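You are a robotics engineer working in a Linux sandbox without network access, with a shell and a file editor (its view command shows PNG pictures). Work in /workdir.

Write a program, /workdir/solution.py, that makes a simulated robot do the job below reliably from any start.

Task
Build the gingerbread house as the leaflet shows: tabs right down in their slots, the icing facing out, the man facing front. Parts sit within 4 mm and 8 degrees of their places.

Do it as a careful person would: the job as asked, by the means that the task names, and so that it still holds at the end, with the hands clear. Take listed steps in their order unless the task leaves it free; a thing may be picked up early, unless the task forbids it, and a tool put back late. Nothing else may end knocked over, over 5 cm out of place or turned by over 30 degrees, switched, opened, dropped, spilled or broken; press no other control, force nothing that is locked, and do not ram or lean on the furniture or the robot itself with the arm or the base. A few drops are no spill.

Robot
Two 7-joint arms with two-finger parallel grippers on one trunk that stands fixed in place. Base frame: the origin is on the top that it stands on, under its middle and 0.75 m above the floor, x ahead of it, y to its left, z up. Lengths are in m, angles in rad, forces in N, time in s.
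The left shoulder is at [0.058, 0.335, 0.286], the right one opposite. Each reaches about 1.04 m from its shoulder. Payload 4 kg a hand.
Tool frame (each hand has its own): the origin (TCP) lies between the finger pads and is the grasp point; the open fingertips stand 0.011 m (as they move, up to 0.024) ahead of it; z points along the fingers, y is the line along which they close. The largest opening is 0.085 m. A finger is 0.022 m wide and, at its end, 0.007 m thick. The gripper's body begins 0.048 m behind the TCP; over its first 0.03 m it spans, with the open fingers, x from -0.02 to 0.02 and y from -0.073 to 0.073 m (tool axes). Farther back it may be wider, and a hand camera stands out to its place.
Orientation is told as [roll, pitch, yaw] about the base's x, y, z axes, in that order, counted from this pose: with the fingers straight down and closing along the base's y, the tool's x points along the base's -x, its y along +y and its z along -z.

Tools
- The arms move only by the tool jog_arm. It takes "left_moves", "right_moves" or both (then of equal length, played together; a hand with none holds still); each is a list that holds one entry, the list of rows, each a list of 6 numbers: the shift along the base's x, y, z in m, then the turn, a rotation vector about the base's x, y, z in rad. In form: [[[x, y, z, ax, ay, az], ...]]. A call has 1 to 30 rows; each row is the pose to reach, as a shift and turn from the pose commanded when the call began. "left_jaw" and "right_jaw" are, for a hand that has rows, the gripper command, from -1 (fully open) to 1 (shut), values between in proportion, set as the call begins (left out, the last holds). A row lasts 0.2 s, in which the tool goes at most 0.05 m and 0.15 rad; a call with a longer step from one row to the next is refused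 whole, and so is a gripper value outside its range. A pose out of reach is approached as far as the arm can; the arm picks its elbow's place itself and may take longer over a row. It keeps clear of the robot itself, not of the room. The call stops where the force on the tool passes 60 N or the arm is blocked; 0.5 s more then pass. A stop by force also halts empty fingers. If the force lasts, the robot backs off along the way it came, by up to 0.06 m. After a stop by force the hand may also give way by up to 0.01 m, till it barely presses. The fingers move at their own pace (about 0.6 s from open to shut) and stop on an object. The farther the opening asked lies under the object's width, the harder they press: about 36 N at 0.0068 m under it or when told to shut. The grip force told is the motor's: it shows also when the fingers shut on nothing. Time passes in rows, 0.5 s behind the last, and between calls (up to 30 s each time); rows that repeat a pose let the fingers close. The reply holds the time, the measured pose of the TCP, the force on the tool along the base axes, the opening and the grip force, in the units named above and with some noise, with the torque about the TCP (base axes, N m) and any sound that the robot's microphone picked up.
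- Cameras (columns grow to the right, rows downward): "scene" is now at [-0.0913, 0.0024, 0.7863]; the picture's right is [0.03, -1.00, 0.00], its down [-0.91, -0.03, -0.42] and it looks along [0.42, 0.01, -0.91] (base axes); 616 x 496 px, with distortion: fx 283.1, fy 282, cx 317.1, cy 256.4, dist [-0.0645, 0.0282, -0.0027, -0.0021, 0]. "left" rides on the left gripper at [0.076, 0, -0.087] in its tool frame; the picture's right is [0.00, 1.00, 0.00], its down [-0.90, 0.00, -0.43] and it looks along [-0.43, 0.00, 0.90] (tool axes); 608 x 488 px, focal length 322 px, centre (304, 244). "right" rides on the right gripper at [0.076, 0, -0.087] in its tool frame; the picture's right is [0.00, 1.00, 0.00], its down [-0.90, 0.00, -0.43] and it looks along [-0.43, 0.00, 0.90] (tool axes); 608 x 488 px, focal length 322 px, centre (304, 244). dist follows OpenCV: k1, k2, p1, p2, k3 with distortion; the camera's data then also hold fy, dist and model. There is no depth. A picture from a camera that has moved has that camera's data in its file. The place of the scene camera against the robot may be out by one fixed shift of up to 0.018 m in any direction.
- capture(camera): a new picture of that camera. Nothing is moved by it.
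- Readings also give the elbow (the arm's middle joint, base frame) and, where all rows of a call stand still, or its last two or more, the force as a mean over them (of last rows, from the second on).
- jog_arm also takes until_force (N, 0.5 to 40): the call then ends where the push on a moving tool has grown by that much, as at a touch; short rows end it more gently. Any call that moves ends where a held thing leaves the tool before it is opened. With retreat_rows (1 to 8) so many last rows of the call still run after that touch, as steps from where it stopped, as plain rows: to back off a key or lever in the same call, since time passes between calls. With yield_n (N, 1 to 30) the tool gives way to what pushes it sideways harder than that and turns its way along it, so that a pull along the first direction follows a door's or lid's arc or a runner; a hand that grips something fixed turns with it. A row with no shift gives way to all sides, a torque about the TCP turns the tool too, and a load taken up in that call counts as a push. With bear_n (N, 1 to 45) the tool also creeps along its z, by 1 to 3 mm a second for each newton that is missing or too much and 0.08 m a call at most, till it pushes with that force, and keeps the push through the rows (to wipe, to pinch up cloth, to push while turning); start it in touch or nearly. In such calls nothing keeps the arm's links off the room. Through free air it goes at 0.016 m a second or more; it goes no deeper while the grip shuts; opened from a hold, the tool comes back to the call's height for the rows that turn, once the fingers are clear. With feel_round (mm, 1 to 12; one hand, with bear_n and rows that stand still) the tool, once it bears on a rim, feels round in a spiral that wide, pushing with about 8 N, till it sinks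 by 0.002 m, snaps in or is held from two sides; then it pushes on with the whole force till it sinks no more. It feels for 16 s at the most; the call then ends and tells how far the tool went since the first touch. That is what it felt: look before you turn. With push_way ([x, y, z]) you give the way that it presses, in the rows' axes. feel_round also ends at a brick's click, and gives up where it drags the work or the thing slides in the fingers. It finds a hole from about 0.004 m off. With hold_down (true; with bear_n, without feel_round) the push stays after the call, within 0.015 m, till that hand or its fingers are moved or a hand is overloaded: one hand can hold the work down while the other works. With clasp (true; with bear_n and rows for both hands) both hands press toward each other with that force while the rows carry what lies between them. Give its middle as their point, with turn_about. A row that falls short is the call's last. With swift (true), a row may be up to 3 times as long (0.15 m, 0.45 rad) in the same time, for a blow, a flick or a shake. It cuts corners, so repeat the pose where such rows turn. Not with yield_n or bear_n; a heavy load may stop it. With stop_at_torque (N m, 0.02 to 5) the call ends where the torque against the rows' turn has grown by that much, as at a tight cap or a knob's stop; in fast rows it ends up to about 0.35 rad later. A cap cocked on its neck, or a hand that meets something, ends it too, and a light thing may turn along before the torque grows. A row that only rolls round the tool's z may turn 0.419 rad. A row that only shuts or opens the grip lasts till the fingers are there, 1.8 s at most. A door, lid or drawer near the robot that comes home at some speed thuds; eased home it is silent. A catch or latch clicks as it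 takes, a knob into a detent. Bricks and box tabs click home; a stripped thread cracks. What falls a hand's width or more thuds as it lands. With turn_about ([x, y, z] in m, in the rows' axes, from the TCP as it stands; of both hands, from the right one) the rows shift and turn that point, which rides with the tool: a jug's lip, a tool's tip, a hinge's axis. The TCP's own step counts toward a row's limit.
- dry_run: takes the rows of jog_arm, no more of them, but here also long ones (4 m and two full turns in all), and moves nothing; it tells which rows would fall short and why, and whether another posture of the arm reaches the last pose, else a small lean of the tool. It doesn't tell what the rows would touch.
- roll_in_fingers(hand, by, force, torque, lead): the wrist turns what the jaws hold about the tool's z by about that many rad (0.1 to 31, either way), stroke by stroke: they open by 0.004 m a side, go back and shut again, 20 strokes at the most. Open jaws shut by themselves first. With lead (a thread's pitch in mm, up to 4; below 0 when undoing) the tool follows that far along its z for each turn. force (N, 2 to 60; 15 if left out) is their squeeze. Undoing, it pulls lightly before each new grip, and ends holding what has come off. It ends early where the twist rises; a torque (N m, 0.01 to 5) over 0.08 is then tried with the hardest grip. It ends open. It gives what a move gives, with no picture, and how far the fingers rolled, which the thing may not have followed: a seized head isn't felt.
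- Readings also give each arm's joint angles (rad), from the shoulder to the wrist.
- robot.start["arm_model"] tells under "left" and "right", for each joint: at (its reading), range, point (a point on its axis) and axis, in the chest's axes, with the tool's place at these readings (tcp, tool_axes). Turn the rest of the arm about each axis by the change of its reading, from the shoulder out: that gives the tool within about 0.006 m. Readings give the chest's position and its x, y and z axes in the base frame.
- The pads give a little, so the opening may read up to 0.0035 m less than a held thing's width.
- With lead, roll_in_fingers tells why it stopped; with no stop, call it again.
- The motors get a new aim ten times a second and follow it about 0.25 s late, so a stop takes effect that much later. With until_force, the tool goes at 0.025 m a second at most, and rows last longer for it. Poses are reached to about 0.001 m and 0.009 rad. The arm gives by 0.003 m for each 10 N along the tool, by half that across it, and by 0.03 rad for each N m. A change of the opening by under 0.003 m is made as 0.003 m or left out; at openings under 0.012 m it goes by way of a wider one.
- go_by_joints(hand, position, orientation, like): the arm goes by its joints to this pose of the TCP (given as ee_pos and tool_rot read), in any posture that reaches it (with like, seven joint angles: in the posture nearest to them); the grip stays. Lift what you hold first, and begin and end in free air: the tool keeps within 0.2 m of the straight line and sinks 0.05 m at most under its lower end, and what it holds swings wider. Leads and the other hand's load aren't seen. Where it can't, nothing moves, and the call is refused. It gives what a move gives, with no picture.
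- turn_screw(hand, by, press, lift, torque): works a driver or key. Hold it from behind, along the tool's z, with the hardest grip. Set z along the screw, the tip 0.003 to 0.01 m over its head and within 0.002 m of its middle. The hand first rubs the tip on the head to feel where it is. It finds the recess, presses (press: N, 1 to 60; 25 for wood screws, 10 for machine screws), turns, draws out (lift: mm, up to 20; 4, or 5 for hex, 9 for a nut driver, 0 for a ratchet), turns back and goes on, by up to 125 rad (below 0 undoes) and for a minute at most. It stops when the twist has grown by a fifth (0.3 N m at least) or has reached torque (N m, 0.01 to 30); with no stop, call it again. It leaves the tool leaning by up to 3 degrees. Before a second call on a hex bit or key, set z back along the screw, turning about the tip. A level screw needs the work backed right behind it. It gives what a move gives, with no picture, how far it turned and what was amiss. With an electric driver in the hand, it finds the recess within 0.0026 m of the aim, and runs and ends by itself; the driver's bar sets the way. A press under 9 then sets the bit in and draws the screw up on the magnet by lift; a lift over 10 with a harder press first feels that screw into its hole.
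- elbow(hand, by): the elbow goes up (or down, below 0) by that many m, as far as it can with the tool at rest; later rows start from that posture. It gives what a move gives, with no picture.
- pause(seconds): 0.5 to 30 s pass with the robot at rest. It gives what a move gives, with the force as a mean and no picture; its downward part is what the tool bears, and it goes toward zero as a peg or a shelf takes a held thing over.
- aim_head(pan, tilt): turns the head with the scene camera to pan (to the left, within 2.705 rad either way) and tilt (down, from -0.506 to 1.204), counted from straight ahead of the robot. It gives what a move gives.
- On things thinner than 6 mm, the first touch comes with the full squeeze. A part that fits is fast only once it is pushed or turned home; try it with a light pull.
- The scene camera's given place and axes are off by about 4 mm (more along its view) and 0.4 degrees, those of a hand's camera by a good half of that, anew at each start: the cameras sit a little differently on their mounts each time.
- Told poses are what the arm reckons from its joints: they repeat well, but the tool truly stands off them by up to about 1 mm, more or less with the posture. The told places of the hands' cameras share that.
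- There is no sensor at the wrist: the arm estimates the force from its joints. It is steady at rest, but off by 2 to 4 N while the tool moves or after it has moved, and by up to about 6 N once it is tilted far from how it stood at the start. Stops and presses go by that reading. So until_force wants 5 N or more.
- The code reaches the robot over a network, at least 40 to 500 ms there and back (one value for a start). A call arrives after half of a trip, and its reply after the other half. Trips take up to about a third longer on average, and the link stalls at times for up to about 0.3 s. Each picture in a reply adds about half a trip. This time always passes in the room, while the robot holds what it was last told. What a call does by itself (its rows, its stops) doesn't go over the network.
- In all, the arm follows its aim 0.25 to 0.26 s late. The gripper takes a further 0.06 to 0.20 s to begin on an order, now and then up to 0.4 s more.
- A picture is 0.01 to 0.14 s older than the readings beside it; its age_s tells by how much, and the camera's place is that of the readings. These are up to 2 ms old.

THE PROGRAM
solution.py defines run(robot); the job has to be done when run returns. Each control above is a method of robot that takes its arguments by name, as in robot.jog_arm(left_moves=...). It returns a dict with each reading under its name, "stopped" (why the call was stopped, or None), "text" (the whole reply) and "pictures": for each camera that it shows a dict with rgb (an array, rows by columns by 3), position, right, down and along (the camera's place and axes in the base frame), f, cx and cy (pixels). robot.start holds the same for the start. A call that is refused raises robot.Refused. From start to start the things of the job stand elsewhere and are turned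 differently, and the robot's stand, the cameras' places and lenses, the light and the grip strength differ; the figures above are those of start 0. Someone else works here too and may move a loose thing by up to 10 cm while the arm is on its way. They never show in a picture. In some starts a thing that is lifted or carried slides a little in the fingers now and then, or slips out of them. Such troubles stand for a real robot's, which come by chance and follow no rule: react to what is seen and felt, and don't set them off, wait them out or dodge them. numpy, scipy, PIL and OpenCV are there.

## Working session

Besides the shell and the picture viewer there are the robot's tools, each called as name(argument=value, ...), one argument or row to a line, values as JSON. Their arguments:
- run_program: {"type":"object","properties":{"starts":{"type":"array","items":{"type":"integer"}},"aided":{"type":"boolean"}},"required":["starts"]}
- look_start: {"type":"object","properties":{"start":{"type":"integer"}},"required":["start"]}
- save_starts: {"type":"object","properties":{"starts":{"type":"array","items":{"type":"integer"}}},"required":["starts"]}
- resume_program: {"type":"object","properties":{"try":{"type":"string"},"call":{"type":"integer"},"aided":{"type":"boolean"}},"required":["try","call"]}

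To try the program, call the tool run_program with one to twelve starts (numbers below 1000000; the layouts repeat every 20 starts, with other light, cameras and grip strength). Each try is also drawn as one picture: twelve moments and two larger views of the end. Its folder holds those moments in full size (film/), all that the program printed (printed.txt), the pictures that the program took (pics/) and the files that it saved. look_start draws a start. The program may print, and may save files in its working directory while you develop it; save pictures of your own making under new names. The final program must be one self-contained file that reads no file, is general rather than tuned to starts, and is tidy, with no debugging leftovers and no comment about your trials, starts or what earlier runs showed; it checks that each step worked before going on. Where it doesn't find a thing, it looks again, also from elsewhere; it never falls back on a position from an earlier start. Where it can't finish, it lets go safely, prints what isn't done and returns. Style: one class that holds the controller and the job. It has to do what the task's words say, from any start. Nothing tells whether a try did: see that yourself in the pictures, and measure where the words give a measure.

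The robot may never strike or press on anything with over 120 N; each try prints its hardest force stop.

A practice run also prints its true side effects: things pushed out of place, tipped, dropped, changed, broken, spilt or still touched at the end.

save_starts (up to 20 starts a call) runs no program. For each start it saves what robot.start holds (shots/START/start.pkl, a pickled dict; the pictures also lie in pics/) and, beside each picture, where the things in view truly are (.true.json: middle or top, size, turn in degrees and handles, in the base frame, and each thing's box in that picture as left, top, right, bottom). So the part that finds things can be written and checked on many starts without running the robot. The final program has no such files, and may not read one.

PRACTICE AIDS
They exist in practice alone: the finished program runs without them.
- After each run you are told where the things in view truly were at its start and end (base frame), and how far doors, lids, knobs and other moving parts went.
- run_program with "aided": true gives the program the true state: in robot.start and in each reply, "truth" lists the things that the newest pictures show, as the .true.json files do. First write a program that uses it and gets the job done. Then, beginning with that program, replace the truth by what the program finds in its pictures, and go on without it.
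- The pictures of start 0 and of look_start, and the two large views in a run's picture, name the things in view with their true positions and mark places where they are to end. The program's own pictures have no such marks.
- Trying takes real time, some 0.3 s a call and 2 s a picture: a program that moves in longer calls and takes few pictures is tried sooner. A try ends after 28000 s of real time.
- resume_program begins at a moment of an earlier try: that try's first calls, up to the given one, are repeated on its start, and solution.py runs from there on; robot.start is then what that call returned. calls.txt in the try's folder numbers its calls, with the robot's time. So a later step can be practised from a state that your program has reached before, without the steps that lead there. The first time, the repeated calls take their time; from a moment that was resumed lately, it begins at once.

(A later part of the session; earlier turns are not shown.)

```bash
cd /workdir && cat src/b_job.py
```

```text
# ---------------------------------------------------------------- the arms

HANDS = ("left", "right")
SHOULDERS = {"left": np.array([0.058, 0.335, 0.286]), "right": np.array([0.058, -0.335, 0.286])}
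WRIST = np.array([0, 0, -0.31])
PINCH = pose((0, 0, 0.0175))
FULL_OPENING = 0.085


def posture(hand, tool):
    """A tool pose as its lean from straight down, its heading, its wrist's twist and its reach."""
    axis = np.cross(-Z, tool[:3, 2])
    lean = unit(axis) * np.arctan2(np.linalg.norm(axis), -tool[2, 2])
    ahead = -(pose(turn=-lean) @ tool)[:3, 0]
    arm = apply(tool, WRIST) - SHOULDERS[hand]
    bearing = np.arctan2(arm[1], arm[0])
    twist = (np.arctan2(ahead[1], ahead[0]) - bearing) % (2 * np.pi) - np.pi
    return Record(lean=lean, heading=bearing + twist + np.pi, twist=twist, reach=np.linalg.norm(arm))


def route(hand, *stops, pace=0.045):
    """One tool pose a row through the stops, turning the way that keeps the wrist in its range."""
    rows = []
    for start, end in zip(stops, stops[1:]):
        a, b = posture(hand, start), posture(hand, end)
        angle = np.linalg.norm(b.lean - a.lean + (b.heading - a.heading) * Z)
        count = int(max(np.linalg.norm(end[:3, 3] - start[:3, 3]) / pace, angle / 0.125)) + 1
        for k in np.arange(1, count + 1) / count:
            rows.append(pose(start[:3, 3] * (1 - k) + end[:3, 3] * k, a.lean * (1 - k) + b.lean * k)
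                        @ pose(turn=(a.heading * (1 - k) + b.heading * k) * Z) @ DOWN)
    return rows


def raised(frame, height):
    return pose(height * Z) @ frame


def drawn_back(tool, length):
    return tool @ pose(-length * Z)


def aimed(eye, target, roll=0):
    """The tool pose whose camera stands at the eye and looks at the target, fingers uppermost."""
    along = unit(target - eye)
    down = unit(Z - along * along[2])
    camera = pose(eye)
    camera[:3, :3] = np.array([np.cross(down, along), down, along]).T
    return camera @ turned(Z, roll) @ inverse(MOUNT)


# ---------------------------------------------------------------- the leaflet
# The site's frame starts at the middle of the ground's top: x to the right, y to the back, z up.

TAB = 9.0
BOARD = -12.4 * MM
LYING = turned(X, -90)


def place(x, y, z=-TAB, yaw=0):
    return pose(np.array([x, y, z]) * MM) @ turned(Z, yaw)


def roof_place(side):
    return place(side * 61.7, 22, 54.7 - TAB, side * 90) @ turned(X, -40) @ pose(-3.5 * MM * Y)


STEPS = [
    ("window gable", place(0, 72, yaw=180)), ("door gable", place(0, -28)),
    ("wall", place(-51, 22, yaw=-90)), ("wall", place(51, 22, yaw=90)),
    ("roof", roof_place(1)), ("roof", roof_place(-1)),
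    ("candy stick", place(0, 22, 115 - TAB, 90)),
    ("lollipop", place(103.5, 30, -10)), ("lollipop", place(-103.5, 30, -10)),
    ("man", place(-36, -78)), ("fir", place(-92, -68)), ("fir", place(92, -68)),
]


def hold(x, z, width, across=0, under=0.87):
    """Where the pads pinch a part, its width there, and how far under that width they close."""
    return Record(frame=place(x, 0, z, across), width=width * MM, under=under * MM, edgewise=across != 0)


HOLDS = {
    "door gable": hold(0, 103, 8), "window gable": hold(0, 103, 8), "roof": hold(8, 65, 7, under=1.3),
    "wall": hold(0, 51, 8), "fir": hold(0, 60, 8), "man": hold(0, 41, 44, across=90, under=2),
    "lollipop": hold(0, 59, 10, under=1.1), "candy stick": hold(0, 10, 16, under=2.5),
}
HOLDERS = {"door gable": (84, 10), "window gable": (84, 10), "roof": (174, 10), "wall": (74, 10),
           "fir": (42, 10), "man": (42, 10), "lollipop": (26, 16)}
REVERSIBLE = ("lollipop", "candy stick")

# How far a fit may move a part: three shifts, then three turns.
STANDING = np.array([4 * MM, 4 * MM, 0.2 * MM, 1 * DEG, 1 * DEG, 3 * DEG])
SLIDING = np.array([3 * MM, 0.4 * MM, 3 * MM, 0.4 * DEG, 3 * DEG, 0.4 * DEG])
GLIDING = np.array([3 * MM, 0.1 * MM, 3 * MM, 1e-4, 2 * DEG, 1e-4])
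FREE = np.repeat((3 * MM, 3 * DEG), 3)
STEADY = (1e-5, 1e-5)


class HouseBuilder:
    """Drives the two arms and works through the leaflet."""

    def __init__(self, robot):
        self.robot, self.kit = robot, kit()
        self.tool, self.opening, self.squeeze = {}, {}, 0.0
        self.mounts = {hand: np.eye(4) for hand in HANDS}
        self.ground, self.site, self.held = None, None, None
        self.parts, self.holders = [], []
        self.read(robot.start)
        self.aim = dict(self.tool)

    # ------------------------------------------------------------ moving

    def read(self, reply):
        for hand in HANDS:
            turn = Rotation.from_euler("xyz", reply[hand + "_tool_rot"]).as_rotvec()
            self.tool[hand] = pose(reply[hand + "_ee_pos"], turn) @ DOWN
            self.opening[hand] = reply[hand + "_gripper_width"]
        self.squeeze = reply["left_grasp_force"]
        if self.held:
            self.held.pose = self.tool["left"] @ self.held.seat
        return reply

    def move(self, left=(), right=(), opening=None, touch=None):
        """Plays tool poses, one a row. Returns whether the hands got to the last ones."""
        paths = {hand: list(path) for hand, path in zip(HANDS, (left, right)) if len(path)}
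        count = max(map(len, paths.values()))
        for first in range(0, count, 30):
            order, ends = {}, {}
            for hand, path in paths.items():
                some = (path + [path[-1]] * count)[first:min(first + 30, count)]
                order[hand + "_moves"], ends[hand] = [self.rows(hand, some)], some[-1]
            if opening is not None:
                order["left_jaw"] = float(1 - 2 * opening / FULL_OPENING)
            if touch:
                order["until_force"] = touch
            reply = self.read(self.robot.jog_arm(**order))
            arrived = not reply["stopped"] and "out of reach" not in reply["text"]
            for hand, end in ends.items():
                miss = inverse(end) @ self.tool[hand]
                share = 0.3 if arrived else 1
                self.aim[hand] = end @ pose(share * miss[:3, 3], share * rotvec(miss))
            if not arrived:
                return False
        return True

    def rows(self, hand, path):
        rows, last = [], np.zeros(3)
        for target in path:
            turn = rotvec(target @ inverse(self.aim[hand]))
            other_way = turn - unit(turn) * 2 * np.pi
            last = min(turn, other_way, key=lambda t: np.linalg.norm(t - last))
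            rows.append(np.r_[target[:3, 3] - self.aim[hand][:3, 3], last].tolist())
        return rows

    def way(self, hand, *stops, pace=0.045):
        return route(hand, self.aim[hand], *stops, pace=pace)

    def travel(self, left=(), right=(), opening=None):
        """A move through free air, which has to arrive."""
        if not self.move(left, right, opening):
            raise RuntimeError("a move through free air did not arrive")

    def swing(self, hand, target, like):
        angles = Rotation.from_matrix((target @ DOWN)[:3, :3]).as_euler("xyz")
        self.read(self.robot.go_by_joints(hand=hand, position=target[:3, 3].tolist(),
                                          orientation=angles.tolist(), like=like))
        self.aim[hand] = self.tool[hand]

    def at(self, x, y, z):
        return apply(self.site, (x, y, z))

    def upright(self, x, y, z, heading, lean=0):
        """The tool over a point of the site, its camera looking along a heading, leaning to the right."""
        return self.site @ pose((x, y, z), lean * DEG * Y) @ turned(Z, heading) @ DOWN

    def watcher_to(self, target):
        """The right hand's way to where its camera watches a point from the front."""
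        x, y, z = apply(inverse(self.site), target)
        for limit in (0.02, -0.02, -0.06):
            eye = self.at(np.clip(x, -0.1, limit), min(y - 0.28, -0.22), 0.22)
            tool = aimed(eye, self.at(x, y, z * 0.6 + 0.04), roll=8)
            if posture("right", tool).reach < 0.715:
                break
        return self.way("right", tool)

    def parking(self):
        return self.upright(-0.26, -0.5, 0.25, 80)

    def over(self, start, end, radius):
        """The height of the tallest thing near the straight way between two points."""
        line = np.linspace(start[:2], end[:2], 30)
        top = self.site[2, 3]
        for thing in self.things():
            if thing is not self.held:
                low, high = thing.shape.low, thing.shape.high
                points = apply(thing.pose, grid(np.linspace(low[0], high[0], 5), (0,), (low[2], high[2])))
                if np.linalg.norm(points[:, None, :2] - line, axis=-1).min() < radius:
                    top = max(top, points[:, 2].max())
        return top

    def across(self, target):
        """The left hand's way up, over whatever stands between, and down to a pose."""
        tool = self.aim["left"]
        hanging = 0.025
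        if self.held:
            shape = self.held.shape
            corners = grid(*zip(shape.low, shape.high))
            hanging = max((end[2, 3] - apply(end @ self.held.seat, corners)[:, 2].min())
                          for end in (tool, target))
        height = self.over(tool[:3, 3], target[:3, 3], 0.1) + hanging + 0.02
        up, down = (raised(end, max(height - end[2, 3], 0)) for end in (tool, target))
        return self.way("left", up, down, target)

    # ------------------------------------------------------------ seeing

    def things(self):
        known = [self.ground] + self.holders + self.parts
        return [thing for thing in known if thing and thing.pose is not None]

    def look(self, camera):
        picture = self.robot.capture(camera=camera)["pictures"][camera]
        hand = camera if camera in HANDS else None
        return make_view(picture, hand, self.tool, self.opening, self.mounts.get(hand))

    def find_ground(self):
        """Finds the ground with the head's camera, then closely with the left hand's."""
        shape = self.kit["ground"]
        self.travel(*(self.way(hand, raised(self.tool[hand], max(0.3 - self.tool[hand][2, 3], 0)))
                      for hand in HANDS))
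        anywhere = lattice(grid(np.arange(0.1, 0.9, 0.012), span(0.6, 0.012), (0.018,)),
                           [turned(Z, yaw) @ LYING for yaw in range(0, 180, 9)])
        for pan, tilt in ((0, 1.1), (0.5, 1.0), (-0.5, 1.0), (0, 0.9)):
            self.read(self.robot.aim_head(pan=pan, tilt=tilt))
            views = [self.look("scene")]
            poses = promising(views, shape, anywhere, 0.7)
            if len(poses) == 0:
                continue
            guess = poses[likeness(views, shape, poses).argmax()]
            x, y, _ = guess[:3, 3] - SHOULDERS["left"]
            bearing = float(np.arctan2(y, x))
            self.swing("left", pose(guess[:3, 3] + 0.24 * Z, (bearing + np.pi) * Z) @ DOWN,
                       [-bearing, 0.3, 0, 1.5, 0, 1.3, 0])
            views = [self.look("left")]
            for reach, yaws in ((0.06, np.ravel(span(9, 4.5) + [[0], [90]])), (0.015, span(5, 1))):
                poses = lattice(guess[:3, 3] + grid(span(reach, reach / 10), span(reach, reach / 10), (0,)),
                                [turned(Z, yaw) @ pose(turn=rotvec(guess)) for yaw in yaws])
                guess = poses[likeness(views, shape, poses).argmax()]
            found = []
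            for flip in (0, 180):
                ground = Record(name="ground", shape=shape, pose=guess @ turned(Y, flip))
                fit(views, [ground], [(ground, ground.pose, np.array([5, 2, 5, 5, 30, 5]) * 1e-3)], reach=8)
                found.append(ground)
            self.ground = max(found, key=lambda ground: ground.match)
            if self.ground.match > 0.5:
                self.site = self.ground.pose @ inverse(LYING) @ pose(6 * MM * Z)
                return views
        raise RuntimeError("the ground was not found")

    def follow_ground(self, views):
        """The ground lies loose: keeps track of it and of the places and parts on it."""
        before = self.ground.pose
        fit([Record(**vars(view)) for view in views], self.things(), [(self.ground, before, GLIDING)])
        change = self.ground.pose @ inverse(before)
        self.site = change @ self.site
        for part in self.parts:
            if part.end is not None:
                part.end, part.pose = change @ part.end, change @ part.pose

    def survey(self, views):
        """Looks at the board from all sides, and sets both hand cameras right on the ground."""
        self.swing("right", self.parking(), [0.3, 0.5, 0, 1.2, 0, 1.4, -0.7])
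        for left in ((-0.07, 0.05, 0.2, 90, -25), (0.11, 0.04, 0.2, 90, 30), (0.27, -0.06, 0.17, 70, -15)):
            self.travel(self.way("left", self.upright(*left)))
            views.append(self.look("left"))
        tour = [((0.10, -0.01, 0.2, 10), (-0.04, -0.34, 0.25), (0.18, -0.02, 0.06)),
                ((0.0, 0.04, 0.24, 90), (0.0, -0.3, 0.22), (0.0, 0.0, 0.05)),
                ((-0.10, 0.02, 0.22, 170), (-0.14, -0.36, 0.27), (-0.17, -0.04, 0.05))]
        for left, eye, target in tour:
            self.travel(self.way("left", self.upright(*left)),
                        self.way("right", aimed(self.at(*eye), self.at(*target), roll=8)))
            views += [self.look(hand) for hand in HANDS]
        spread = np.array([3 * MM, 2 * MM, 3 * MM, 1e-3, 0.02, 1e-3])
        for reach in (12, 9, 6, 4):
            for view in views:
                view.camera = view.tool @ self.mounts[view.hand] @ MOUNT
            fit(views, [self.ground], [(self.ground, self.ground.pose, spread)], mounts=self.mounts, reach=reach)
        self.site = self.ground.pose @ inverse(LYING) @ pose(6 * MM * Z)
        return views

    def search(self, views, part):
        """Looks in the views for a part that stands on the board (the stick lies)."""
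        shape, lying = part.shape, part.name == "candy stick"
        part.pose = None
        spots = grid(span(0.5, 0.004), np.arange(-0.26, 0.17, 0.004), (BOARD + 0.4 * MM,))
        if lying:
            spots = promising(views, Record(ink=RED, probes=shape.probes[20:50], middle=shape.middle),
                              self.site @ lattice(spots, [np.eye(4)]), 0.15)
            spots = apply(inverse(self.site), spots[:, :3, 3])
        poses = self.site @ lattice(spots, [turned(Z, yaw) for yaw in (range(0, 180, 6) if lying else (0, 90))])
        for other in self.things():
            if other.name != "holder":
                middles = apply(inverse(other.pose), poses[:, :3] @ np.r_[shape.middle, 1])
                poses = poses[distance_to(other.shape, middles) > 0.007]
        poses = promising(views, shape, poses, 0.5 if lying else 0.6)
        if part.name not in REVERSIBLE:
            poses = np.concatenate([poses, poses @ turned(Z, 180)])
        scores = likeness(views, shape, poses, slant=0 if lying else 0.3)
        if len(poses) == 0 or scores.max() < 0.13:
            return False
        part.pose, part.score = poses[scores.argmax()], scores.max()
< truncated lines 313-331 >
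...L_OPENING)
            views.append(self.look("left"))
            if self.search(views, part):
                return
        raise RuntimeError("it is nowhere to be seen")

    # ------------------------------------------------------------ planning a grip

    def clearance(self, tool, opening, but):
        """The least gap between the left hand and the board or any thing but one."""
        points = apply(tool, np.vstack(hand_boxes(opening)))
        gap = points[:, 2].min() - self.site[2, 3] - BOARD + 4 * MM
        for thing in self.things():
            if thing is not but and np.linalg.norm(thing.pose[:3, 3] - tool[:3, 3]) < 0.35:
                gap = min(gap, distance_to(thing.shape, apply(inverse(thing.pose), points)).min())
        return gap

    def plan(self, part):
        """The grip (the tool in the part's frame) that is clear and easy at both ends of the way."""
        stick, width = part.name == "candy stick", part.hold.width
        leans = (0,) if stick or part.name == "roof" else span(36, 12)
        options = []
        for side, lean, shift, roll, flip in product(
                (0, 180), leans, span(0.036, 0.012) if stick else (0,),
                span(30, 15) if stick else (0,), (0, 180) if part.name in REVERSIBLE else (0,)):
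            grip = (pose(shift * X) @ part.hold.frame @ turned(Y, lean) @ turned(Z, side)
                    @ DOWN @ inverse(PINCH))
            start = part.pose @ pose(part.shape.middle) @ turned(X, roll) @ pose(-part.shape.middle)
            end = self.site @ part.goal @ turned(Z, flip)
            cost = abs(lean) / 30 + abs(roll) / 20 + abs(shift) / 0.02
            for tool in (start @ grip, raised(start @ grip, 0.07), end @ grip):
                arm = posture("left", tool)
                cost += 100 * max(arm.reach - 0.69, 0) + 1000 * max(arm.reach - 0.72, 0)
                cost += 0.1 * abs(arm.twist) + 20 * max(abs(arm.twist) - 2.6, 0)
            options.append(Record(cost=cost, grip=grip, start=start, end=end))
        best = None
        for option in sorted(options, key=lambda option: option.cost):
            if best and option.cost > best.cost:
                break
            option.gaps = (self.clearance(option.start @ option.grip, width + 0.014, part),
                           self.clearance(option.end @ option.grip, width + 0.006, part))
            option.cost += sum(0.15 * max(12 - gap / MM, 0) + 2 * max(3 - gap / MM, 0) for gap in option.gaps)
            if best is None or option.cost < best.cost:
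                best = option
        if min(best.gaps) < -4 * MM:
            raise RuntimeError("there is no room for the hand")
        return best

    # ------------------------------------------------------------ taking a part

    def set_out(self, target, opening):
        """Sends the empty left hand to a pose, once the right one is out of its way."""
        away = self.way("right", self.parking())
        self.travel([self.aim["left"]] * (len(away) // 2) + self.across(target), away, opening)

    def approach(self, part):
        """Brings the hand over the part and measures where it is now. Returns the plan to take it."""
        for _ in range(4):
            if part.pose is None:
                self.locate(part)
            plan = self.plan(part)
            self.set_out(drawn_back(plan.start @ plan.grip, 0.055), part.hold.width + 0.01)
            views, expected = [self.look("left")], apply(part.pose, part.shape.middle)
            if part.name == "candy stick" and part.pose[2, 3] < self.site[2, 3]:
                self.search(views, part)
            else:
                spread = STANDING * (0.5, 1, 1, 0.5, 0.5, 0.7)
                self.best_fit(views, part, [part.pose], part.pose, spread, (6, 14), wobble=STEADY)
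                if part.match < 0.25:
                    part.pose = None
            if part.pose is not None and np.linalg.norm(apply(part.pose, part.shape.middle) - expected) < 0.012:
                again = self.plan(part)
                if np.linalg.norm(rotvec(inverse(self.aim["left"]) @ again.start @ again.grip)) > 0.15:
                    self.travel(self.across(drawn_back(again.start @ again.grip, 0.055)))
                return again
        raise RuntimeError("it does not stay where it was seen")

    def pinch(self, hold):
        """Closes the fingers just hard enough to carry a part: gingerbread is soft."""
        opening = hold.width - hold.under
        for _ in range(3):
            self.move([self.aim["left"]] * 2, opening=opening)
            if 0.45 < self.squeeze < 14:
                return
            opening += 0.2 * MM if self.squeeze > 1 else -0.15 * MM
            self.move([self.aim["left"]], opening=hold.width + 0.004)
        self.move([self.aim["left"]] * 2, opening=opening)

    def take(self, part):
        plan = self.approach(part)
        for shift in (0, 0.02, -0.02, 0.04) if part.name == "candy stick" else (0, 0):
            grip = pose(shift * X) @ plan.grip
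            target = plan.start @ grip
            near = drawn_back(target, 0.028)
            if self.move(self.way("left", near, pace=0.02) + route("left", near, target, pace=0.005), touch=6):
                break
            self.travel(self.way("left", near))
        else:
            raise RuntimeError("the fingers met something on the way down")
        self.pinch(part.hold)
        part.seat = self.between_pads(inverse(self.tool["left"]) @ plan.start, inverse(grip))
        part.origin, part.end, self.held = plan.start, plan.end, part
        self.travel(self.way("left", raised(self.aim["left"], 0.02), pace=0.008))

    @staticmethod
    def between_pads(seat, meant):
        """A part's pose in the hand, laid flat between the pads as the grip meant it to lie."""
        slide = PINCH[:3, 3]
        change = seat @ inverse(meant)
        shift = (apply(change, slide) - slide) * (1, 0, 1)
        return pose(slide + shift, rotvec(change) * Y) @ pose(-slide) @ meant

    def let_go(self):
        """Opens the fingers as far as there is room, and draws them back."""
        part, self.held = self.held, None
        widths = part.hold.width + np.array([0.014, 0.009, 0.005])
        roomy = [width for width in widths if self.clearance(self.aim["left"], width, part) > 3 * MM]
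        self.move([self.aim["left"]], opening=max(roomy, default=widths[-1]))
        clear = drawn_back(self.aim["left"], 0.025 + 0.02 * part.hold.edgewise)
        self.travel(self.way("left", clear, pace=0.008) + route("left", clear, drawn_back(clear, 0.035)))

    # ------------------------------------------------------------ measuring a part

    def best_fit(self, views, part, guesses, frame, spread, reaches, **terms):
        """Fits the part from each guess and keeps the result that finds the most edges."""
        best = None
        for guess, reach in product(guesses, reaches):
            part.pose = guess
            fit([Record(**vars(view)) for view in views], self.things(), [(part, frame, spread)], reach=reach, **terms)
            if best is None or part.hits > 1.1 * best[0]:
                best = part.hits, part.match, part.pose
        part.hits, part.match, part.pose = best

    def measure_held(self, face_on):
        """Measures the held part against the ground; returns its pose in the hand's told frame.

        Seen from its edge, a part only tells whether it has slid; then None is returned.
        """
        part, views = self.held, [self.look(hand) for hand in HANDS]
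        if face_on:
            part.sweets = part.seat, sweet_rows(views[0], part.shape, part.seat)
        elif abs(row_shift(part.sweets[1], sweet_rows(views[0], part.shape, part.sweets[0]))) > 3:
            return None
        fit(views, self.things(), [], [self.ground])
        tool = views[0].camera @ inverse(self.mounts["left"] @ MOUNT)
        guesses, spread = [tool @ part.seat], SLIDING * (0.25, 1, 0.25, 1, 0.25, 1)
        if face_on:
            slides = lattice(grid(span(0.016, 0.002), (0,), span(0.016, 0.002)),
                             [turned(Y, angle) for angle in span(24, 2)])
            poses = tool @ PINCH @ slides @ inverse(PINCH) @ part.seat
            guesses.append(poses[likeness(views, part.shape, poses).argmax()])
            spread = SLIDING * (np.array([1, 2, 1, 4, 1, 4]) if part.hold.edgewise else 1)
        self.best_fit(views, part, guesses, tool @ PINCH, spread, (4, 9) if face_on else (4,),
                      anchors=[self.ground], wobble=(0.3 * MM, 0.6e-3))
        if face_on and not self.shows(part):
            self.held, part.pose = None, None
            raise RuntimeError("it is not in the hand")
        part.seat = inverse(tool) @ part.pose
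        return inverse(self.tool["left"]) @ part.pose

    @staticmethod
    def shows(part):
        return part.hits > 20 and part.match > (0.06 if part.name == "candy stick" else 0.25)

    @staticmethod
    def misfit(part, goal):
        """How far a part's middle is from its place, and by how many degrees it is turned."""
        change = inverse(goal) @ part.pose
        turn = rotvec(change) * ((0, 1, 1) if part.name == "candy stick" else 1)
        middle = part.shape.high * Z / 2
        return np.linalg.norm(apply(change, middle) - middle), np.linalg.norm(turn) / DEG

    # ------------------------------------------------------------ setting a part

    def bring(self, part, target):
        """Carries the part to a pose, where the right hand's camera comes to watch it."""
        left = self.across(target @ inverse(part.seat))
        right = self.watcher_to(apply(target, part.shape.middle)) if not part.hold.edgewise else []
        self.travel(left, [self.aim["right"]] * max(len(left) - len(right) + 2, 0) + right)

    def faces_front(self, goal):
        return abs(goal[:3, 0] @ self.site[:3, 0]) > 0.5

    def line_up(self, part, goal):
        """Measures the held part and brings it to just over its place. Returns its seat in the hand."""
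        if self.faces_front(goal):
            self.bring(part, raised(goal, 0.018))
            return self.measure_held(face_on=True)
        x, y, _ = apply(inverse(self.site), goal[:3, 3])
        spot = (0, y, 0.14) if part.name == "candy stick" else (np.sign(x) * 0.16, y, 0.075)
        shown = min((self.site @ pose(spot) @ turned(Z, yaw) for yaw in ((0, 180) if part.name in REVERSIBLE else (0,))),
                    key=lambda shown: abs(posture("left", shown @ inverse(part.seat)).twist))
        self.bring(part, shown)
        seat = self.measure_held(face_on=True)
        if part.name == "wall":
            askew = goal @ turned(Z, -22 * np.sign(x))
            stops = [raised(askew, 0.085), raised(askew, 0.022)]
            last = route("left", *(end @ inverse(seat) for end in (stops[-1], raised(goal, 0.018))), pace=0.001)
        else:
            yaw = np.arctan2(*(inverse(self.site) @ goal)[1::-1, 0])
            stops = [self.site @ pose(spot, yaw * Z), raised(goal, 0.045), raised(goal, 0.022)]
            last = []
        self.travel(self.way("left", *(end @ inverse(seat) for end in stops)) + last,
                    self.watcher_to(apply(goal, part.shape.middle)))
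        return self.measure_held(face_on=False)

    def set_down(self, part):
        """Puts the held part in its place, and lets go once it is seen to be home."""
        goal = part.end
        final = raised(goal, 0 if part.name in REVERSIBLE else -1 * MM)
        if part.name == "roof":
            second = sum(other.name == "roof" and other.goal is not None for other in self.parts) > 1
            steep = [goal @ pose((0, 3.5 * MM, 7 * MM * np.sin(angle * DEG))) @ turned(X, angle) @ pose(-3.5 * MM * Y)
                     for angle in ((8, 8) if second else (5, 1))]
            goal, final = steep[0] @ pose(2 * MM * Z), steep[1]
        for _ in range(4):
            seat = self.line_up(part, goal)
            if seat is not None:
                self.move(self.way("left", *(end @ inverse(seat) for end in (raised(goal, 0.012), goal, final)),
                                   pace=0.004), touch=7)
                if self.measure_held(self.faces_front(goal) and part.name != "lollipop") is not None:
                    shift, turn = self.misfit(part, final)
                    if shift < 2.5 * MM and turn < 3:
                        if part.name == "lollipop":
                            self.move(self.way("left", raised(self.aim["left"], -1.5 * MM), pace=0.001))
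                        return self.let_go()
            self.travel(self.way("left", raised(self.aim["left"], 0.022), pace=0.008))
        raise RuntimeError("it does not go into its place")

    def inspect(self, part):
        """Looks whether the part that was let go sits in its place."""
        x, y, _ = apply(inverse(self.site), part.end[:3, 3])
        if part.name in ("wall", "roof"):
            self.travel(self.across(self.upright(np.sign(x) * 0.1, y, 0.17, 90 + np.sign(x) * 80)))
        views = [self.look(hand) for hand in HANDS]
        self.follow_ground(views)
        self.best_fit(views, part, [part.end], part.end @ pose(part.shape.middle), FREE, (5, 12), anchors=[self.ground])
        if not self.shows(part):
            part.pose = None
            raise RuntimeError("it is not in its place")
        return self.misfit(part, part.end)

    # ------------------------------------------------------------ the job

    def effort(self, part, goal):
        if part.pose is None:
            return np.inf
        turn = 0 if part.name in REVERSIBLE else np.linalg.norm(rotvec(inverse(part.pose) @ goal))
        return np.linalg.norm(part.pose[:3, 3] - goal[:3, 3]) + turn

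    def install(self, part):
        """Takes the part and sets it, again if need be. Returns whether it sits in its place."""
        for attempt in range(5):
            try:
                if not self.held:
                    self.take(part)
                self.set_down(part)
                shift, turn = self.inspect(part)
                leans = part.name == "lollipop"
                if (shift < 2.5 * MM and turn < 3.5 - leans) or (attempt > 1 + leans and shift < 3.8 * MM and turn < 7.5):
                    return True
                print(f"{part.name}: {shift / MM:.1f} mm and {turn:.0f} degrees out of place")
            except (RuntimeError, self.robot.Refused) as trouble:
                print(f"{part.name}: {trouble}")
        return False

    def build(self):
        self.find_parts(self.survey(self.find_ground()))
        for name, goal in STEPS:
            spare = [part for part in self.parts if part.name == name and part.goal is None]
            part = min(spare, key=lambda part: self.effort(part, self.site @ goal))
            part.goal = goal
            if not self.install(part):
                print("Not done:", name)
                break
        self.set_out(self.upright(0.1, 0.05, 0.28, 90), None)


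def run(robot):
    HouseBuilder(robot).build()
```

```bash
cd /workdir && cat src/z_debug.py && cat build.py && cat dev/hook3.py
```

```text
# ================= practice only =================
import pickle, time, traceback
np.set_printoptions(precision=2, suppress=True, linewidth=200)
_fit = fit
_B = None
_out = open('detail.txt', 'w')
_print = print
def note(*a): _print(*a, file=_out); _out.flush()
def print(*a): _print(*a); note('!!!', *a)
def _six(T): return np.r_[T[:3, 3] * 1000, rotvec(T) / DEG]
def _snap(t): return dict(name=t.name, pose=t.pose.copy(), size=np.r_[t.shape.low, t.shape.high])
def fit(views, things, loose, anchors=(), **kw):
    before = [t.pose for t, _, _ in loose]; cams = [v.camera for v in views]; snap0 = [_snap(t) for t in things]
    _fit(views, things, loose, anchors, **kw)
    _B.fits.append(dict(views=[v.index for v in views], cams0=cams, cams=[v.camera for v in views], things0=snap0, things=[_snap(t) for t in things],
        loose=[([i for i, o in enumerate(things) if o is t], f, s) for t, f, s in loose], kw={k: v for k, v in kw.items() if k != 'mounts'}, anchors=len(anchors)))
    for (t, f, s), b in zip(loose, before):
        at = _six(inverse(_B.site) @ t.pose) if _B.site is not None else _six(t.pose)
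        off = _six(inverse(t.end) @ t.pose) if getattr(t, 'end', None) is not None else ''
        note('  fit', len(_B.fits) - 1, [v.index for v in views] if len(views) < 4 else len(views), t.name, 'm %.2f/%d' % (t.match, t.hits), 'moved', _six(inverse(b) @ t.pose), *(('off', off) if len(off) and np.abs(off[:3]).max() < 40 else ('at', at)))
    if not loose: note('  cams', len(_B.fits) - 1, 'g %.2f' % anchors[0].match, *[_six(inverse(v.tool) @ v.camera @ inverse(c) @ v.tool) for v, c in zip(views, cams)])
_row_shift = row_shift
def row_shift(a, b):
    s = _row_shift(a, b); note('  rows', s, round(float(a.sum())), round(float(b.sum()))); return s
class Spy:
    def __init__(s, robot): s.r = robot; s.n = 0; s.start = robot.start; s.Refused = robot.Refused; s.last = dict(robot.start); s.limit = 700; s.before = None
    def __getattr__(s, name):
        def call(**kw):
            s.n += 1
            if s.n > s.limit: raise KeyboardInterrupt('too many calls')
            if s.before: kw = s.before(name, kw) or kw
            rep = getattr(s.r, name)(**kw); s.rep = rep
            if name not in ('capture', 'dry_run'):
                s.last = rep
                p = np.array(rep['left_ee_pos']); p = apply(inverse(_B.site), p) if _B.site is not None else p
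                extra = [l[:200] for l in rep['text'].split('\n') if l and not l.startswith(('left_', 'right_', 't:', 'chest', 'head pan', 'left joints', 'right joints'))]
                n = len((kw.get('left_moves') or kw.get('right_moves') or [[]])[0])
                note(s.n, rep['t'], name[:3], n, 'U' * ('until_force' in kw), np.round(p * 1000, 1), 'F', rep['left_ft_force'], 'w', rep['left_gripper_width'], rep['left_grasp_force'], (rep['stopped'] or '')[:90], *[e for e in extra if e[:30] not in (rep['stopped'] or '')],
                      *(('jL', np.round(rep['left_joint angles'], 1), 'jR', np.round(rep['right_joint angles'], 1)) if n > 9 or n == 0 else ()))
            return rep
        return call
class Debug(HouseBuilder):
    def look(self, camera):
        v = super().look(camera); rep = self.robot.rep; v.index = len(self.log)
        pic = dict(rep['pictures'][camera])
        self.log.append(dict(tag=self.tag, cam=camera, pic=pic, state={k: x for k, x in self.robot.last.items() if k not in ('pictures', 'arm_model')}, truth=rep.get('truth'), mount=self.mounts.get(camera), call=self.robot.n))
        self.truth = rep.get('truth') or getattr(self, 'truth', None)
        return v
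    def search(self, views, part, *a, **k):
        t = time.time(); p = super().search(views, part, *a, **k); note('search', part.name, p, round(getattr(part, 'score', 0), 2), round(time.time() - t, 2)); return p
    def plan(self, part, *a, **k):
        out = super().plan(part, *a, **k); note('plan', part.name, _six(out.grip @ DOWN), 'gaps', np.array(out.gaps) * 1000); return out
    def install(self, part):
        self.tag = part.name; note('=====', part.name, 'call', self.robot.n); return super().install(part)
    def pinch(self, *a, **k):
        n = self.robot.n; out = super().pinch(*a, **k); note('GRIP', self.tag, self.robot.n - n, dict(self.opening), self.squeeze); return out
    def inspect(self, part):
        out = super().inspect(part); note('INSPECT', part.name, '%.1f %.1f' % (out[0] * 1000, out[1]), 'm %.2f/%d' % (part.match, part.hits))
        for t in self.truth or []:
            mid = apply(part.end, (part.shape.low + part.shape.high) / 2)
            if part.name in t['name'] and np.linalg.norm(np.array(t['centre']) - mid) < 0.04:
                note('  TRUTH', t['name'], (np.array(t['centre']) - mid) @ self.site[:3, :3] * 1000, t.get('yaw'), t.get('tilt'), t.get('foot_top_z'))
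        return out
def run(robot):
    global _B
    _B = Debug(Spy(robot)); _B.log = []; _B.fits = []; _B.tag = ''
    #HOOK
    try:
        _B.build()
    except BaseException:
        note(traceback.format_exc()); _print(traceback.format_exc()[-300:])
    _print('calls', _B.robot.n, 't', _B.robot.last['t'], 'site', _B.site is not None and _six(_B.site))
    pickle.dump(_B.log, open('log.pkl', 'wb')); pickle.dump(dict(fits=_B.fits, site=_B.site, mounts=_B.mounts), open('fits.pkl', 'wb'))
import sys
s=open('/workdir/src/a_vision.py').read()+open('/workdir/src/b_job.py').read()
open('/workdir/dev/sol.py','w').write(s)
if len(sys.argv)>1:
    d=open('/workdir/src/z_debug.py').read()
    if len(sys.argv)>2: d=d.replace('#HOOK',sys.argv[2])
    s+=d
open('/workdir/solution.py','w').write(s)
def exp():
    B = _B; B.robot.limit = 1500; B.find_parts(B.survey(B.find_ground()))
    rng = np.random.default_rng(int(B.site[0, 3] * 1e7))
    P = lambda n: sorted([p for p in B.parts if p.name == n], key=lambda p: np.linalg.norm(p.pose[:3, 3] - B.site[:3, 3]))
    G = dict(STEPS[::-1]); still = lambda n, o=None: B.move([B.aim['left']] * n, opening=o)
    def cycle(tag, frm, ask):
        still(1, frm * MM); still(2, ask * MM); a = (B.opening['left'] * 1000, B.squeeze)
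        B.read(B.robot.pause(seconds=1)); note('EXPG', tag, frm, ask, '%.1f/%.1f' % a, '%.1f/%.1f' % (B.opening['left'] * 1000, B.squeeze)); return B.squeeze
    for frm in (18, 12):
        for ask in (7.5, 7.3, 7.1, 7.0, 6.9, 6.7, 6.4, 6.1, 5.7): cycle('air', frm, ask)
    for p, pairs in ((P('wall')[0], [(18, 7.13), (12, 7.13), (12, 7.13), (18, 7.13), (12, 6.98), (12, 6.98), (18, 6.98), (12, 6.98), (12, 6.9), (12, 6.98)]),
                     (P('wall')[1], [(12, 7.3), (12, 6.98), (10.5, 6.98), (10.5, 7.13), (12, 6.98), (12, 7.05), (12, 7.05), (12, 6.85)]),
                     (P('door gable')[0], [(18, 5.7), (18, 5.7), (18, 6.0), (12, 5.7), (12, 6.0), (18, 5.4)]),
                     (P('window gable')[0], [(30, 5.7), (30, 6.2), (30, 7.0), (30, 6.5)])):
        p.goal = G[p.name]; plan = B.approach(p); t = plan.start @ plan.grip; p.goal = None
        B.move(B.way('left', drawn_back(t, .028), pace=.02) + route('left', drawn_back(t, .028), t, pace=.005), touch=6)
        for frm, ask in pairs:
            if cycle(p.name, frm, ask) > 14: break
        still(1, .018); B.travel(B.way('left', drawn_back(t, .06), pace=.015))
    p = P('lollipop')[0]; p.goal = G['lollipop']; B.take(p); B.set_down(p); end = p.end
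    grip = p.hold.frame @ DOWN @ inverse(PINCH)
    grip = min((grip, turned(Z, 180) @ grip), key=lambda g: np.linalg.norm(rotvec(inverse(end @ g) @ B.aim['left'])))
    home = end @ grip; head = np.array([0, 0, .0598]); piv = end @ pose((0, 0, .0045))
    def lean():
        views = [B.look(h) for h in HANDS]
        gs = [piv @ pose(turn=np.array([x, y, 0]) * DEG) @ inverse(piv) @ end for x, y in [(0, 0)] + arc(0, 0, 5.5, pieces=8)[1:]]
        best = None
        for g in gs:
            p.pose = g; _fit([Record(**vars(v)) for v in views], B.things(), [(p, piv, np.array([.3 * MM, .3 * MM, MM, 3 * DEG, 3 * DEG, 4 * DEG]))], [B.ground], reach=5)
            if best is None or p.hits > best[0]: best = p.hits, p.pose
        p.pose = best[1]; t = [t for t in B.truth if t['name'] == 'lollipop' and np.linalg.norm(np.array(t['centre'][:2]) - end[:2, 3]) < .03]
        return (apply(inverse(end) @ p.pose, head) - head) * (1, 1, 0), t and (t[0]['tilt'], t[0]['yaw'])
    at = lambda d, h=0: end @ pose(np.array(d) + h * Z) @ grip
    def down(d, o): B.travel(B.way('left', at(d, .03), pace=.02) + route('left', at(d, .03), at(d), pace=.008), opening=o)
    def up(d): B.travel(B.way('left', at(d, .025), pace=.008) + route('left', at(d, .025), at(0 * Z, .06), pace=.02))
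    d, t = lean()
    for k in range(24):
        if np.linalg.norm(d) < .003:
            a = rng.uniform(0, 7); e = np.array([np.cos(a), np.sin(a), 0]) * .004
            down(d, .024); still(2, .0093); B.travel(B.way('left', at(e), pace=.002)); still(1, .024); up(e); d, t = lean()
            if np.linalg.norm(d) < .003: continue
        how = 'ACBAC'[k % 5] if k < 99 else 'A'; sq = 0
        if how in 'AB':
            down(d, .024); still(2, .0093); sq = B.squeeze; B.travel(B.way('left', home, pace=.0015) + [home] * 2)
            if how == 'A': still(6, .0128)
            still(1, .024); up(0 * Z)
        else:
            n = np.sign(d[1]) * Y if abs(d[1]) > .7 * abs(d[0]) else np.sign(d[0]) * X; e = unit(d) * .0005
            if n[1]: off, free, o = -n * (.0123 - .005), n * .0073, .024; how += 'y'
            else: off, free, o = n * .025, n * .005, .002; how += 'x'
            B.travel(B.way('left', at(d + off + free, .03), pace=.02), opening=o); down(d + off + free, o)
            B.travel(B.way('left', at(d + off + .001 * n), pace=.002) + route('left', at(d + off + .001 * n), at(e + off), pace=.001) + [at(e + off)] * 3 + route('left', at(e + off), at(e + off + free), pace=.002))
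            up(e + off + free); still(1, .024)
        B.read(B.robot.pause(seconds=2)); was = d; d, t = lean(); later = ''
        if np.linalg.norm(d) < .003: B.read(B.robot.pause(seconds=10)); d2, later = lean(); later = (d2[:2] * 1000, later); d1, d = d, d2
        else: d1 = d
        note('EXPL', how, was[:2] * 1000, 'sq', sq, '->', d1[:2] * 1000, t, *later)
        if not t: break
_B.build = exp
```

```bash
cd /workdir && sed -n 305,336p src/b_job.py && ls runs dev && cat dev/ov.py dev/ev.sh dev/t11.py dev/tv.py
```

```text
                poses = poses[distance_to(other.shape, middles) > 0.007]
        poses = promising(views, shape, poses, 0.5 if lying else 0.6)
        if part.name not in REVERSIBLE:
            poses = np.concatenate([poses, poses @ turned(Z, 180)])
        scores = likeness(views, shape, poses, slant=0 if lying else 0.3)
        if len(poses) == 0 or scores.max() < 0.13:
            return False
        part.pose, part.score = poses[scores.argmax()], scores.max()
        fit(views, self.things(), [(part, part.pose, STANDING)], wobble=STEADY, reach=4)
        return True

    def find_parts(self, views):
        for name in HOLDS:
            for _ in range([step for step, _ in STEPS].count(name)):
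                part = Record(name=name, shape=self.kit[name], hold=HOLDS[name], pose=None, goal=None, end=None)
                self.parts.append(part)
                if self.search(views, part) and name in HOLDERS:
                    width, height = HOLDERS[name]
                    block = plate(oblong(0, height / 2, width, height), thickness=24)
                    self.holders.append(Record(name="holder", shape=block, pose=part.pose))

    def locate(self, part):
        """Looks over the board, from one place after another, until the part shows."""
        views = []
        for spot in ((0, -0.1, 0.2, 90), (0.25, -0.08, 0.2, 70), (-0.25, -0.08, 0.2, 110),
                     (-0.25, 0.06, 0.22, 160), (0.25, 0.06, 0.22, 20)):
            self.set_out(self.upright(*spot), FULL_OPENING)
            views.append(self.look("left"))
            if self.search(views, part):
                return
        raise RuntimeError("it is nowhere to be seen")

dev:
a_vision_011.py
a_vision_013.py
b_job_011.py
b_job_013.py
cal0.py
cal108.pkl
ev.sh
fit0.py
hook1.py
hook2.py
hook3.py
lib0.py
lol.py
mont.py
ov.py
rect.py
shape1.py
shape2.py
slides.py
sol.py
t1.py
t10.py
t11.py
t12.py
t13.py
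t2.py
t3.py
t4.py
t5.py
t6.py
t7.py
t8.py
t9.py
tv.py
vis.py

runs:
002_start8
003_start8
004_start8
005_start8
006_start10
006_start12
006_start8
007_start8
008_start8
009_start107
009_start108
010_start104
010_start107
010_start108
011_start100
011_start102
011_start103
011_start105
011_start107
011_start109
012_start111
012_start113
012_start115
012_start117
012_start118
012_start120
013_start107
013_start111
013_start113
014_start101
014_start106
014_start110
014_start112
014_start114
014_start116
014_start119
014_start127
015_start101
015_start106
015_start112
015_start116
"""usage: ov.py out.png scale crop run:fit[:viewpos] ...  -> overlays of the loose thing(s) of logged fits"""
import sys; sys.path.insert(0,'/workdir/dev')
from tv import *
def things_of(snap):
    out=[]
    for s in snap:
        sh=KIT.get(s['name']) or plate(oblong(0,s['size'][5]/MM/2,2*s['size'][3]/MM,s['size'][5]/MM),thickness=24)
        out.append(Record(name=s['name'],shape=sh,pose=s['pose']))
    return out
_c={}
def get(run):
    if run not in _c: _c[run]=load(run),pickle.load(open(f'/workdir/runs/{run}/fits.pkl','rb'))
    return _c[run]
def views_of(run,k,before=False):
    L,F=get(run); f=F['fits'][k]; vs=[]
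    for i,c in zip(f['views'],f['cams0' if before else 'cams']):
        v=mk(L[i],F['mounts']); v.camera=c; vs.append(v)
    th=things_of(f['things0' if before else 'things'])
    return vs,th,[th[i[0]] for i,_,_ in f['loose'] if i]
if __name__=='__main__':
    ims=[]
    for a in sys.argv[4:]:
        p=a.split(':'); vs,th,lo=views_of(p[0],int(p[1]))
        for v in ([vs[int(p[2])]] if len(p)>2 else vs):
            ims.append(overlay(v,th,lo or None,int(sys.argv[2]),int(sys.argv[3]) or None))
    tile(ims,sys.argv[1],1500)
#!/bin/bash
# ev.sh run pattern before after
grep -h -m${5:-1} -B$3 -A$4 -E "$2" runs/$1/detail.txt | grep -v "^  cams" | sed -E 's/ jL.*//; s/; the commanded.*//; s/  +/ /g; s/\[ /[/g' | cut -c1-${6:-170}
import sys; sys.path.insert(0,'/workdir/dev')
from sol import *
import tv
np.set_printoptions(precision=2,suppress=True,linewidth=200)
B=HouseBuilder.__new__(HouseBuilder); B.kit=kit(); B.held=None
for shift in (0,.05):
    B.site=tv.G0@pose((shift,0,.0244)); B.ground=Record(name='ground',shape=B.kit['ground'],pose=B.site@pose(-6*MM*Z)@LYING)
    B.holders=[];B.parts=[]
    for t in tv.nominal():
        B.parts.append(Record(name=t.name,shape=B.kit[t.name],hold=HOLDS[t.name],pose=B.site@pose((0,0,-.0244))@inverse(tv.G0)@t.pose,goal=None))
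        w,h=HOLDERS[t.name]; B.holders.append(Record(name='holder',shape=plate(oblong(0,h/2,w,h),thickness=24),pose=B.parts[-1].pose))
    B.parts.append(Record(name='candy stick',shape=B.kit['candy stick'],hold=HOLDS['candy stick'],pose=B.site@pose((0.1,-.17,BOARD)),goal=None))
    for n,p in [('park',B.parking())]: a=posture('right',p); print(n,a.reach,a.twist)
    for l in ((-0.07, 0.05, 0.2, 90, -25), (0.11, 0.04, 0.2, 90, 30), (0.27, -0.06, 0.17, 70, -15),(0, -0.1, 0.2, 90), (0.25, -0.08, 0.2, 70), (-0.25, -0.08, 0.2, 110),(-0.25, 0.06, 0.22, 160), (0.25, 0.06, 0.22, 20)):
        a=posture('left',B.upright(*l)); print(l,'%.3f %.2f'%(a.reach,a.twist))
    for name,goal in STEPS:
        part=min([p for p in B.parts if p.name==name and p.goal is None],key=lambda p:B.effort(p,B.site@goal)); part.goal=goal
        o=B.plan(part); a,b=posture('left',o.start@o.grip),posture('left',o.end@o.grip)
        B.aim={'right':B.parking()}; w=posture('right',B.watcher_to(apply(o.end,part.shape.middle))[-1])
        print(name,tv.six(inverse(B.site)@o.start)[[0,1,5]],tv.six(o.grip@DOWN),np.array(o.gaps)*1000,'%.3f %.2f | %.3f %.2f | w %.3f'%(a.reach,a.twist,b.reach,b.twist,w.reach)); part.pose=o.end
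import sys,pickle,time; sys.path.insert(0,'/workdir/src')
from a_vision import *
np.set_printoptions(precision=2,suppress=True,linewidth=200)
KIT=kit()
G0=turned(Z,45)@pose((0.325,-0.25,0))
FLAT=turned(X,-90)
def load(run): return pickle.load(open(f'/workdir/runs/{run}/log.pkl','rb'))
def toolof(st,h):
    T=np.eye(4);T[:3,:3]=Rotation.from_euler('xyz',st[h+'_tool_rot']).as_matrix();T[:3,3]=st[h+'_ee_pos'];return T@DOWN
def mk(l,mounts=None):
    st=l['state'];H=('left','right');h=l['cam'] if l['cam']!='scene' else None
    v=make_view(l['pic'],h,{k:toolof(st,k) for k in H},{k:st[k+'_gripper_width'] for k in H},mounts[h] if mounts and h else np.eye(4))
    v.rgb=l['pic']['rgb']; return v
def thing(name,p): return Record(name=name,shape=KIT[name],pose=p)
def ground(): return thing('ground',G0@pose((0,0,.0184))@FLAT)
def at(u,v,z=.0124,yaw=0): return G0@pose((u,v,z))@turned(Z,yaw)
def nominal(): return [thing(n,at(u,v,.0124,y)) for n,u,v,y in [('door gable',-.24,-.035,0),('window gable',-.24,.09,0),('wall',.23,-.015,0),('wall',.23,.09,0),('fir',-.28,-.15,0),('fir',.28,-.14,0),('man',-.195,-.15,0),('roof',-.38,.025,90),('roof',.365,.025,-90),('lollipop',.195,-.14,0),('lollipop',.36,-.14,0)]]
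def six(T): return np.r_[T[:3,3]*1000,rotvec(T)/DEG]
def overlay(v,things,show=None,sc=2,crop=None):
    im=cv2.resize(v.rgb[:,:,::-1],None,fx=sc,fy=sc,interpolation=cv2.INTER_CUBIC)
    m=cv2.resize((~v.clear).astype(np.uint8),None,fx=sc,fy=sc,interpolation=cv2.INTER_NEAREST)>0
    im[m]=(im[m]*0.7+np.array([70,0,0])).astype(np.uint8); pts=[]
    for t in show or things:
        if t.pose is None: continue
        e=visible_edges(v,t,things)
        if not len(e): continue
        f,tr,P,n=measure_edges(v,inverse(v.camera)@t.pose,e,2)
        uv=project(v.lens,P); pts.append(uv)
        for p,a,b in zip(uv,f,tr):
            c=(0,255,0) if b>.15 and abs(a)<.5 else (0,255,255) if b>.15 and abs(a)<1 else (255,0,255) if b>.15 else (255,255,0)
            cv2.circle(im,tuple(np.round(((p+.5)*sc-.5)*16).astype(int)),16 if sc<4 else 22,c,-1,cv2.LINE_AA,4)
    if crop and pts:
        p=np.vstack(pts);lo=np.maximum(p.min(0)-crop,0)*sc;hi=(p.max(0)+crop)*sc
        im=im[int(lo[1]):int(hi[1]),int(lo[0]):int(hi[0])]
    return im[::-1,::-1].copy()
def tile(ims,out,W=1900):
    rows=[[]];w=0
    for i in ims:
        if w+i.shape[1]>W and rows[-1]: rows.append([]);w=0
        rows[-1].append(i);w+=i.shape[1]
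    R=[]
    for r in rows:
        H=max(i.shape[0] for i in r); R.append(np.hstack([np.pad(i,((0,H-i.shape[0]),(0,2),(0,0))) for i in r]))
    Wm=max(r.shape[1] for r in R)
    cv2.imwrite(out,np.vstack([np.pad(r,((0,2),(0,Wm-r.shape[1]),(0,0))) for r in R]))
```

```bash
cd /workdir && ls runs/014 runs/014/* | head -40; grep -h EXPL runs/015/*/detail.txt | head -80
```

```text
ls: cannot access 'runs/014': No such file or directory
ls: cannot access 'runs/014/*': No such file or directory
grep: runs/015/*/detail.txt: No such file or directory
```

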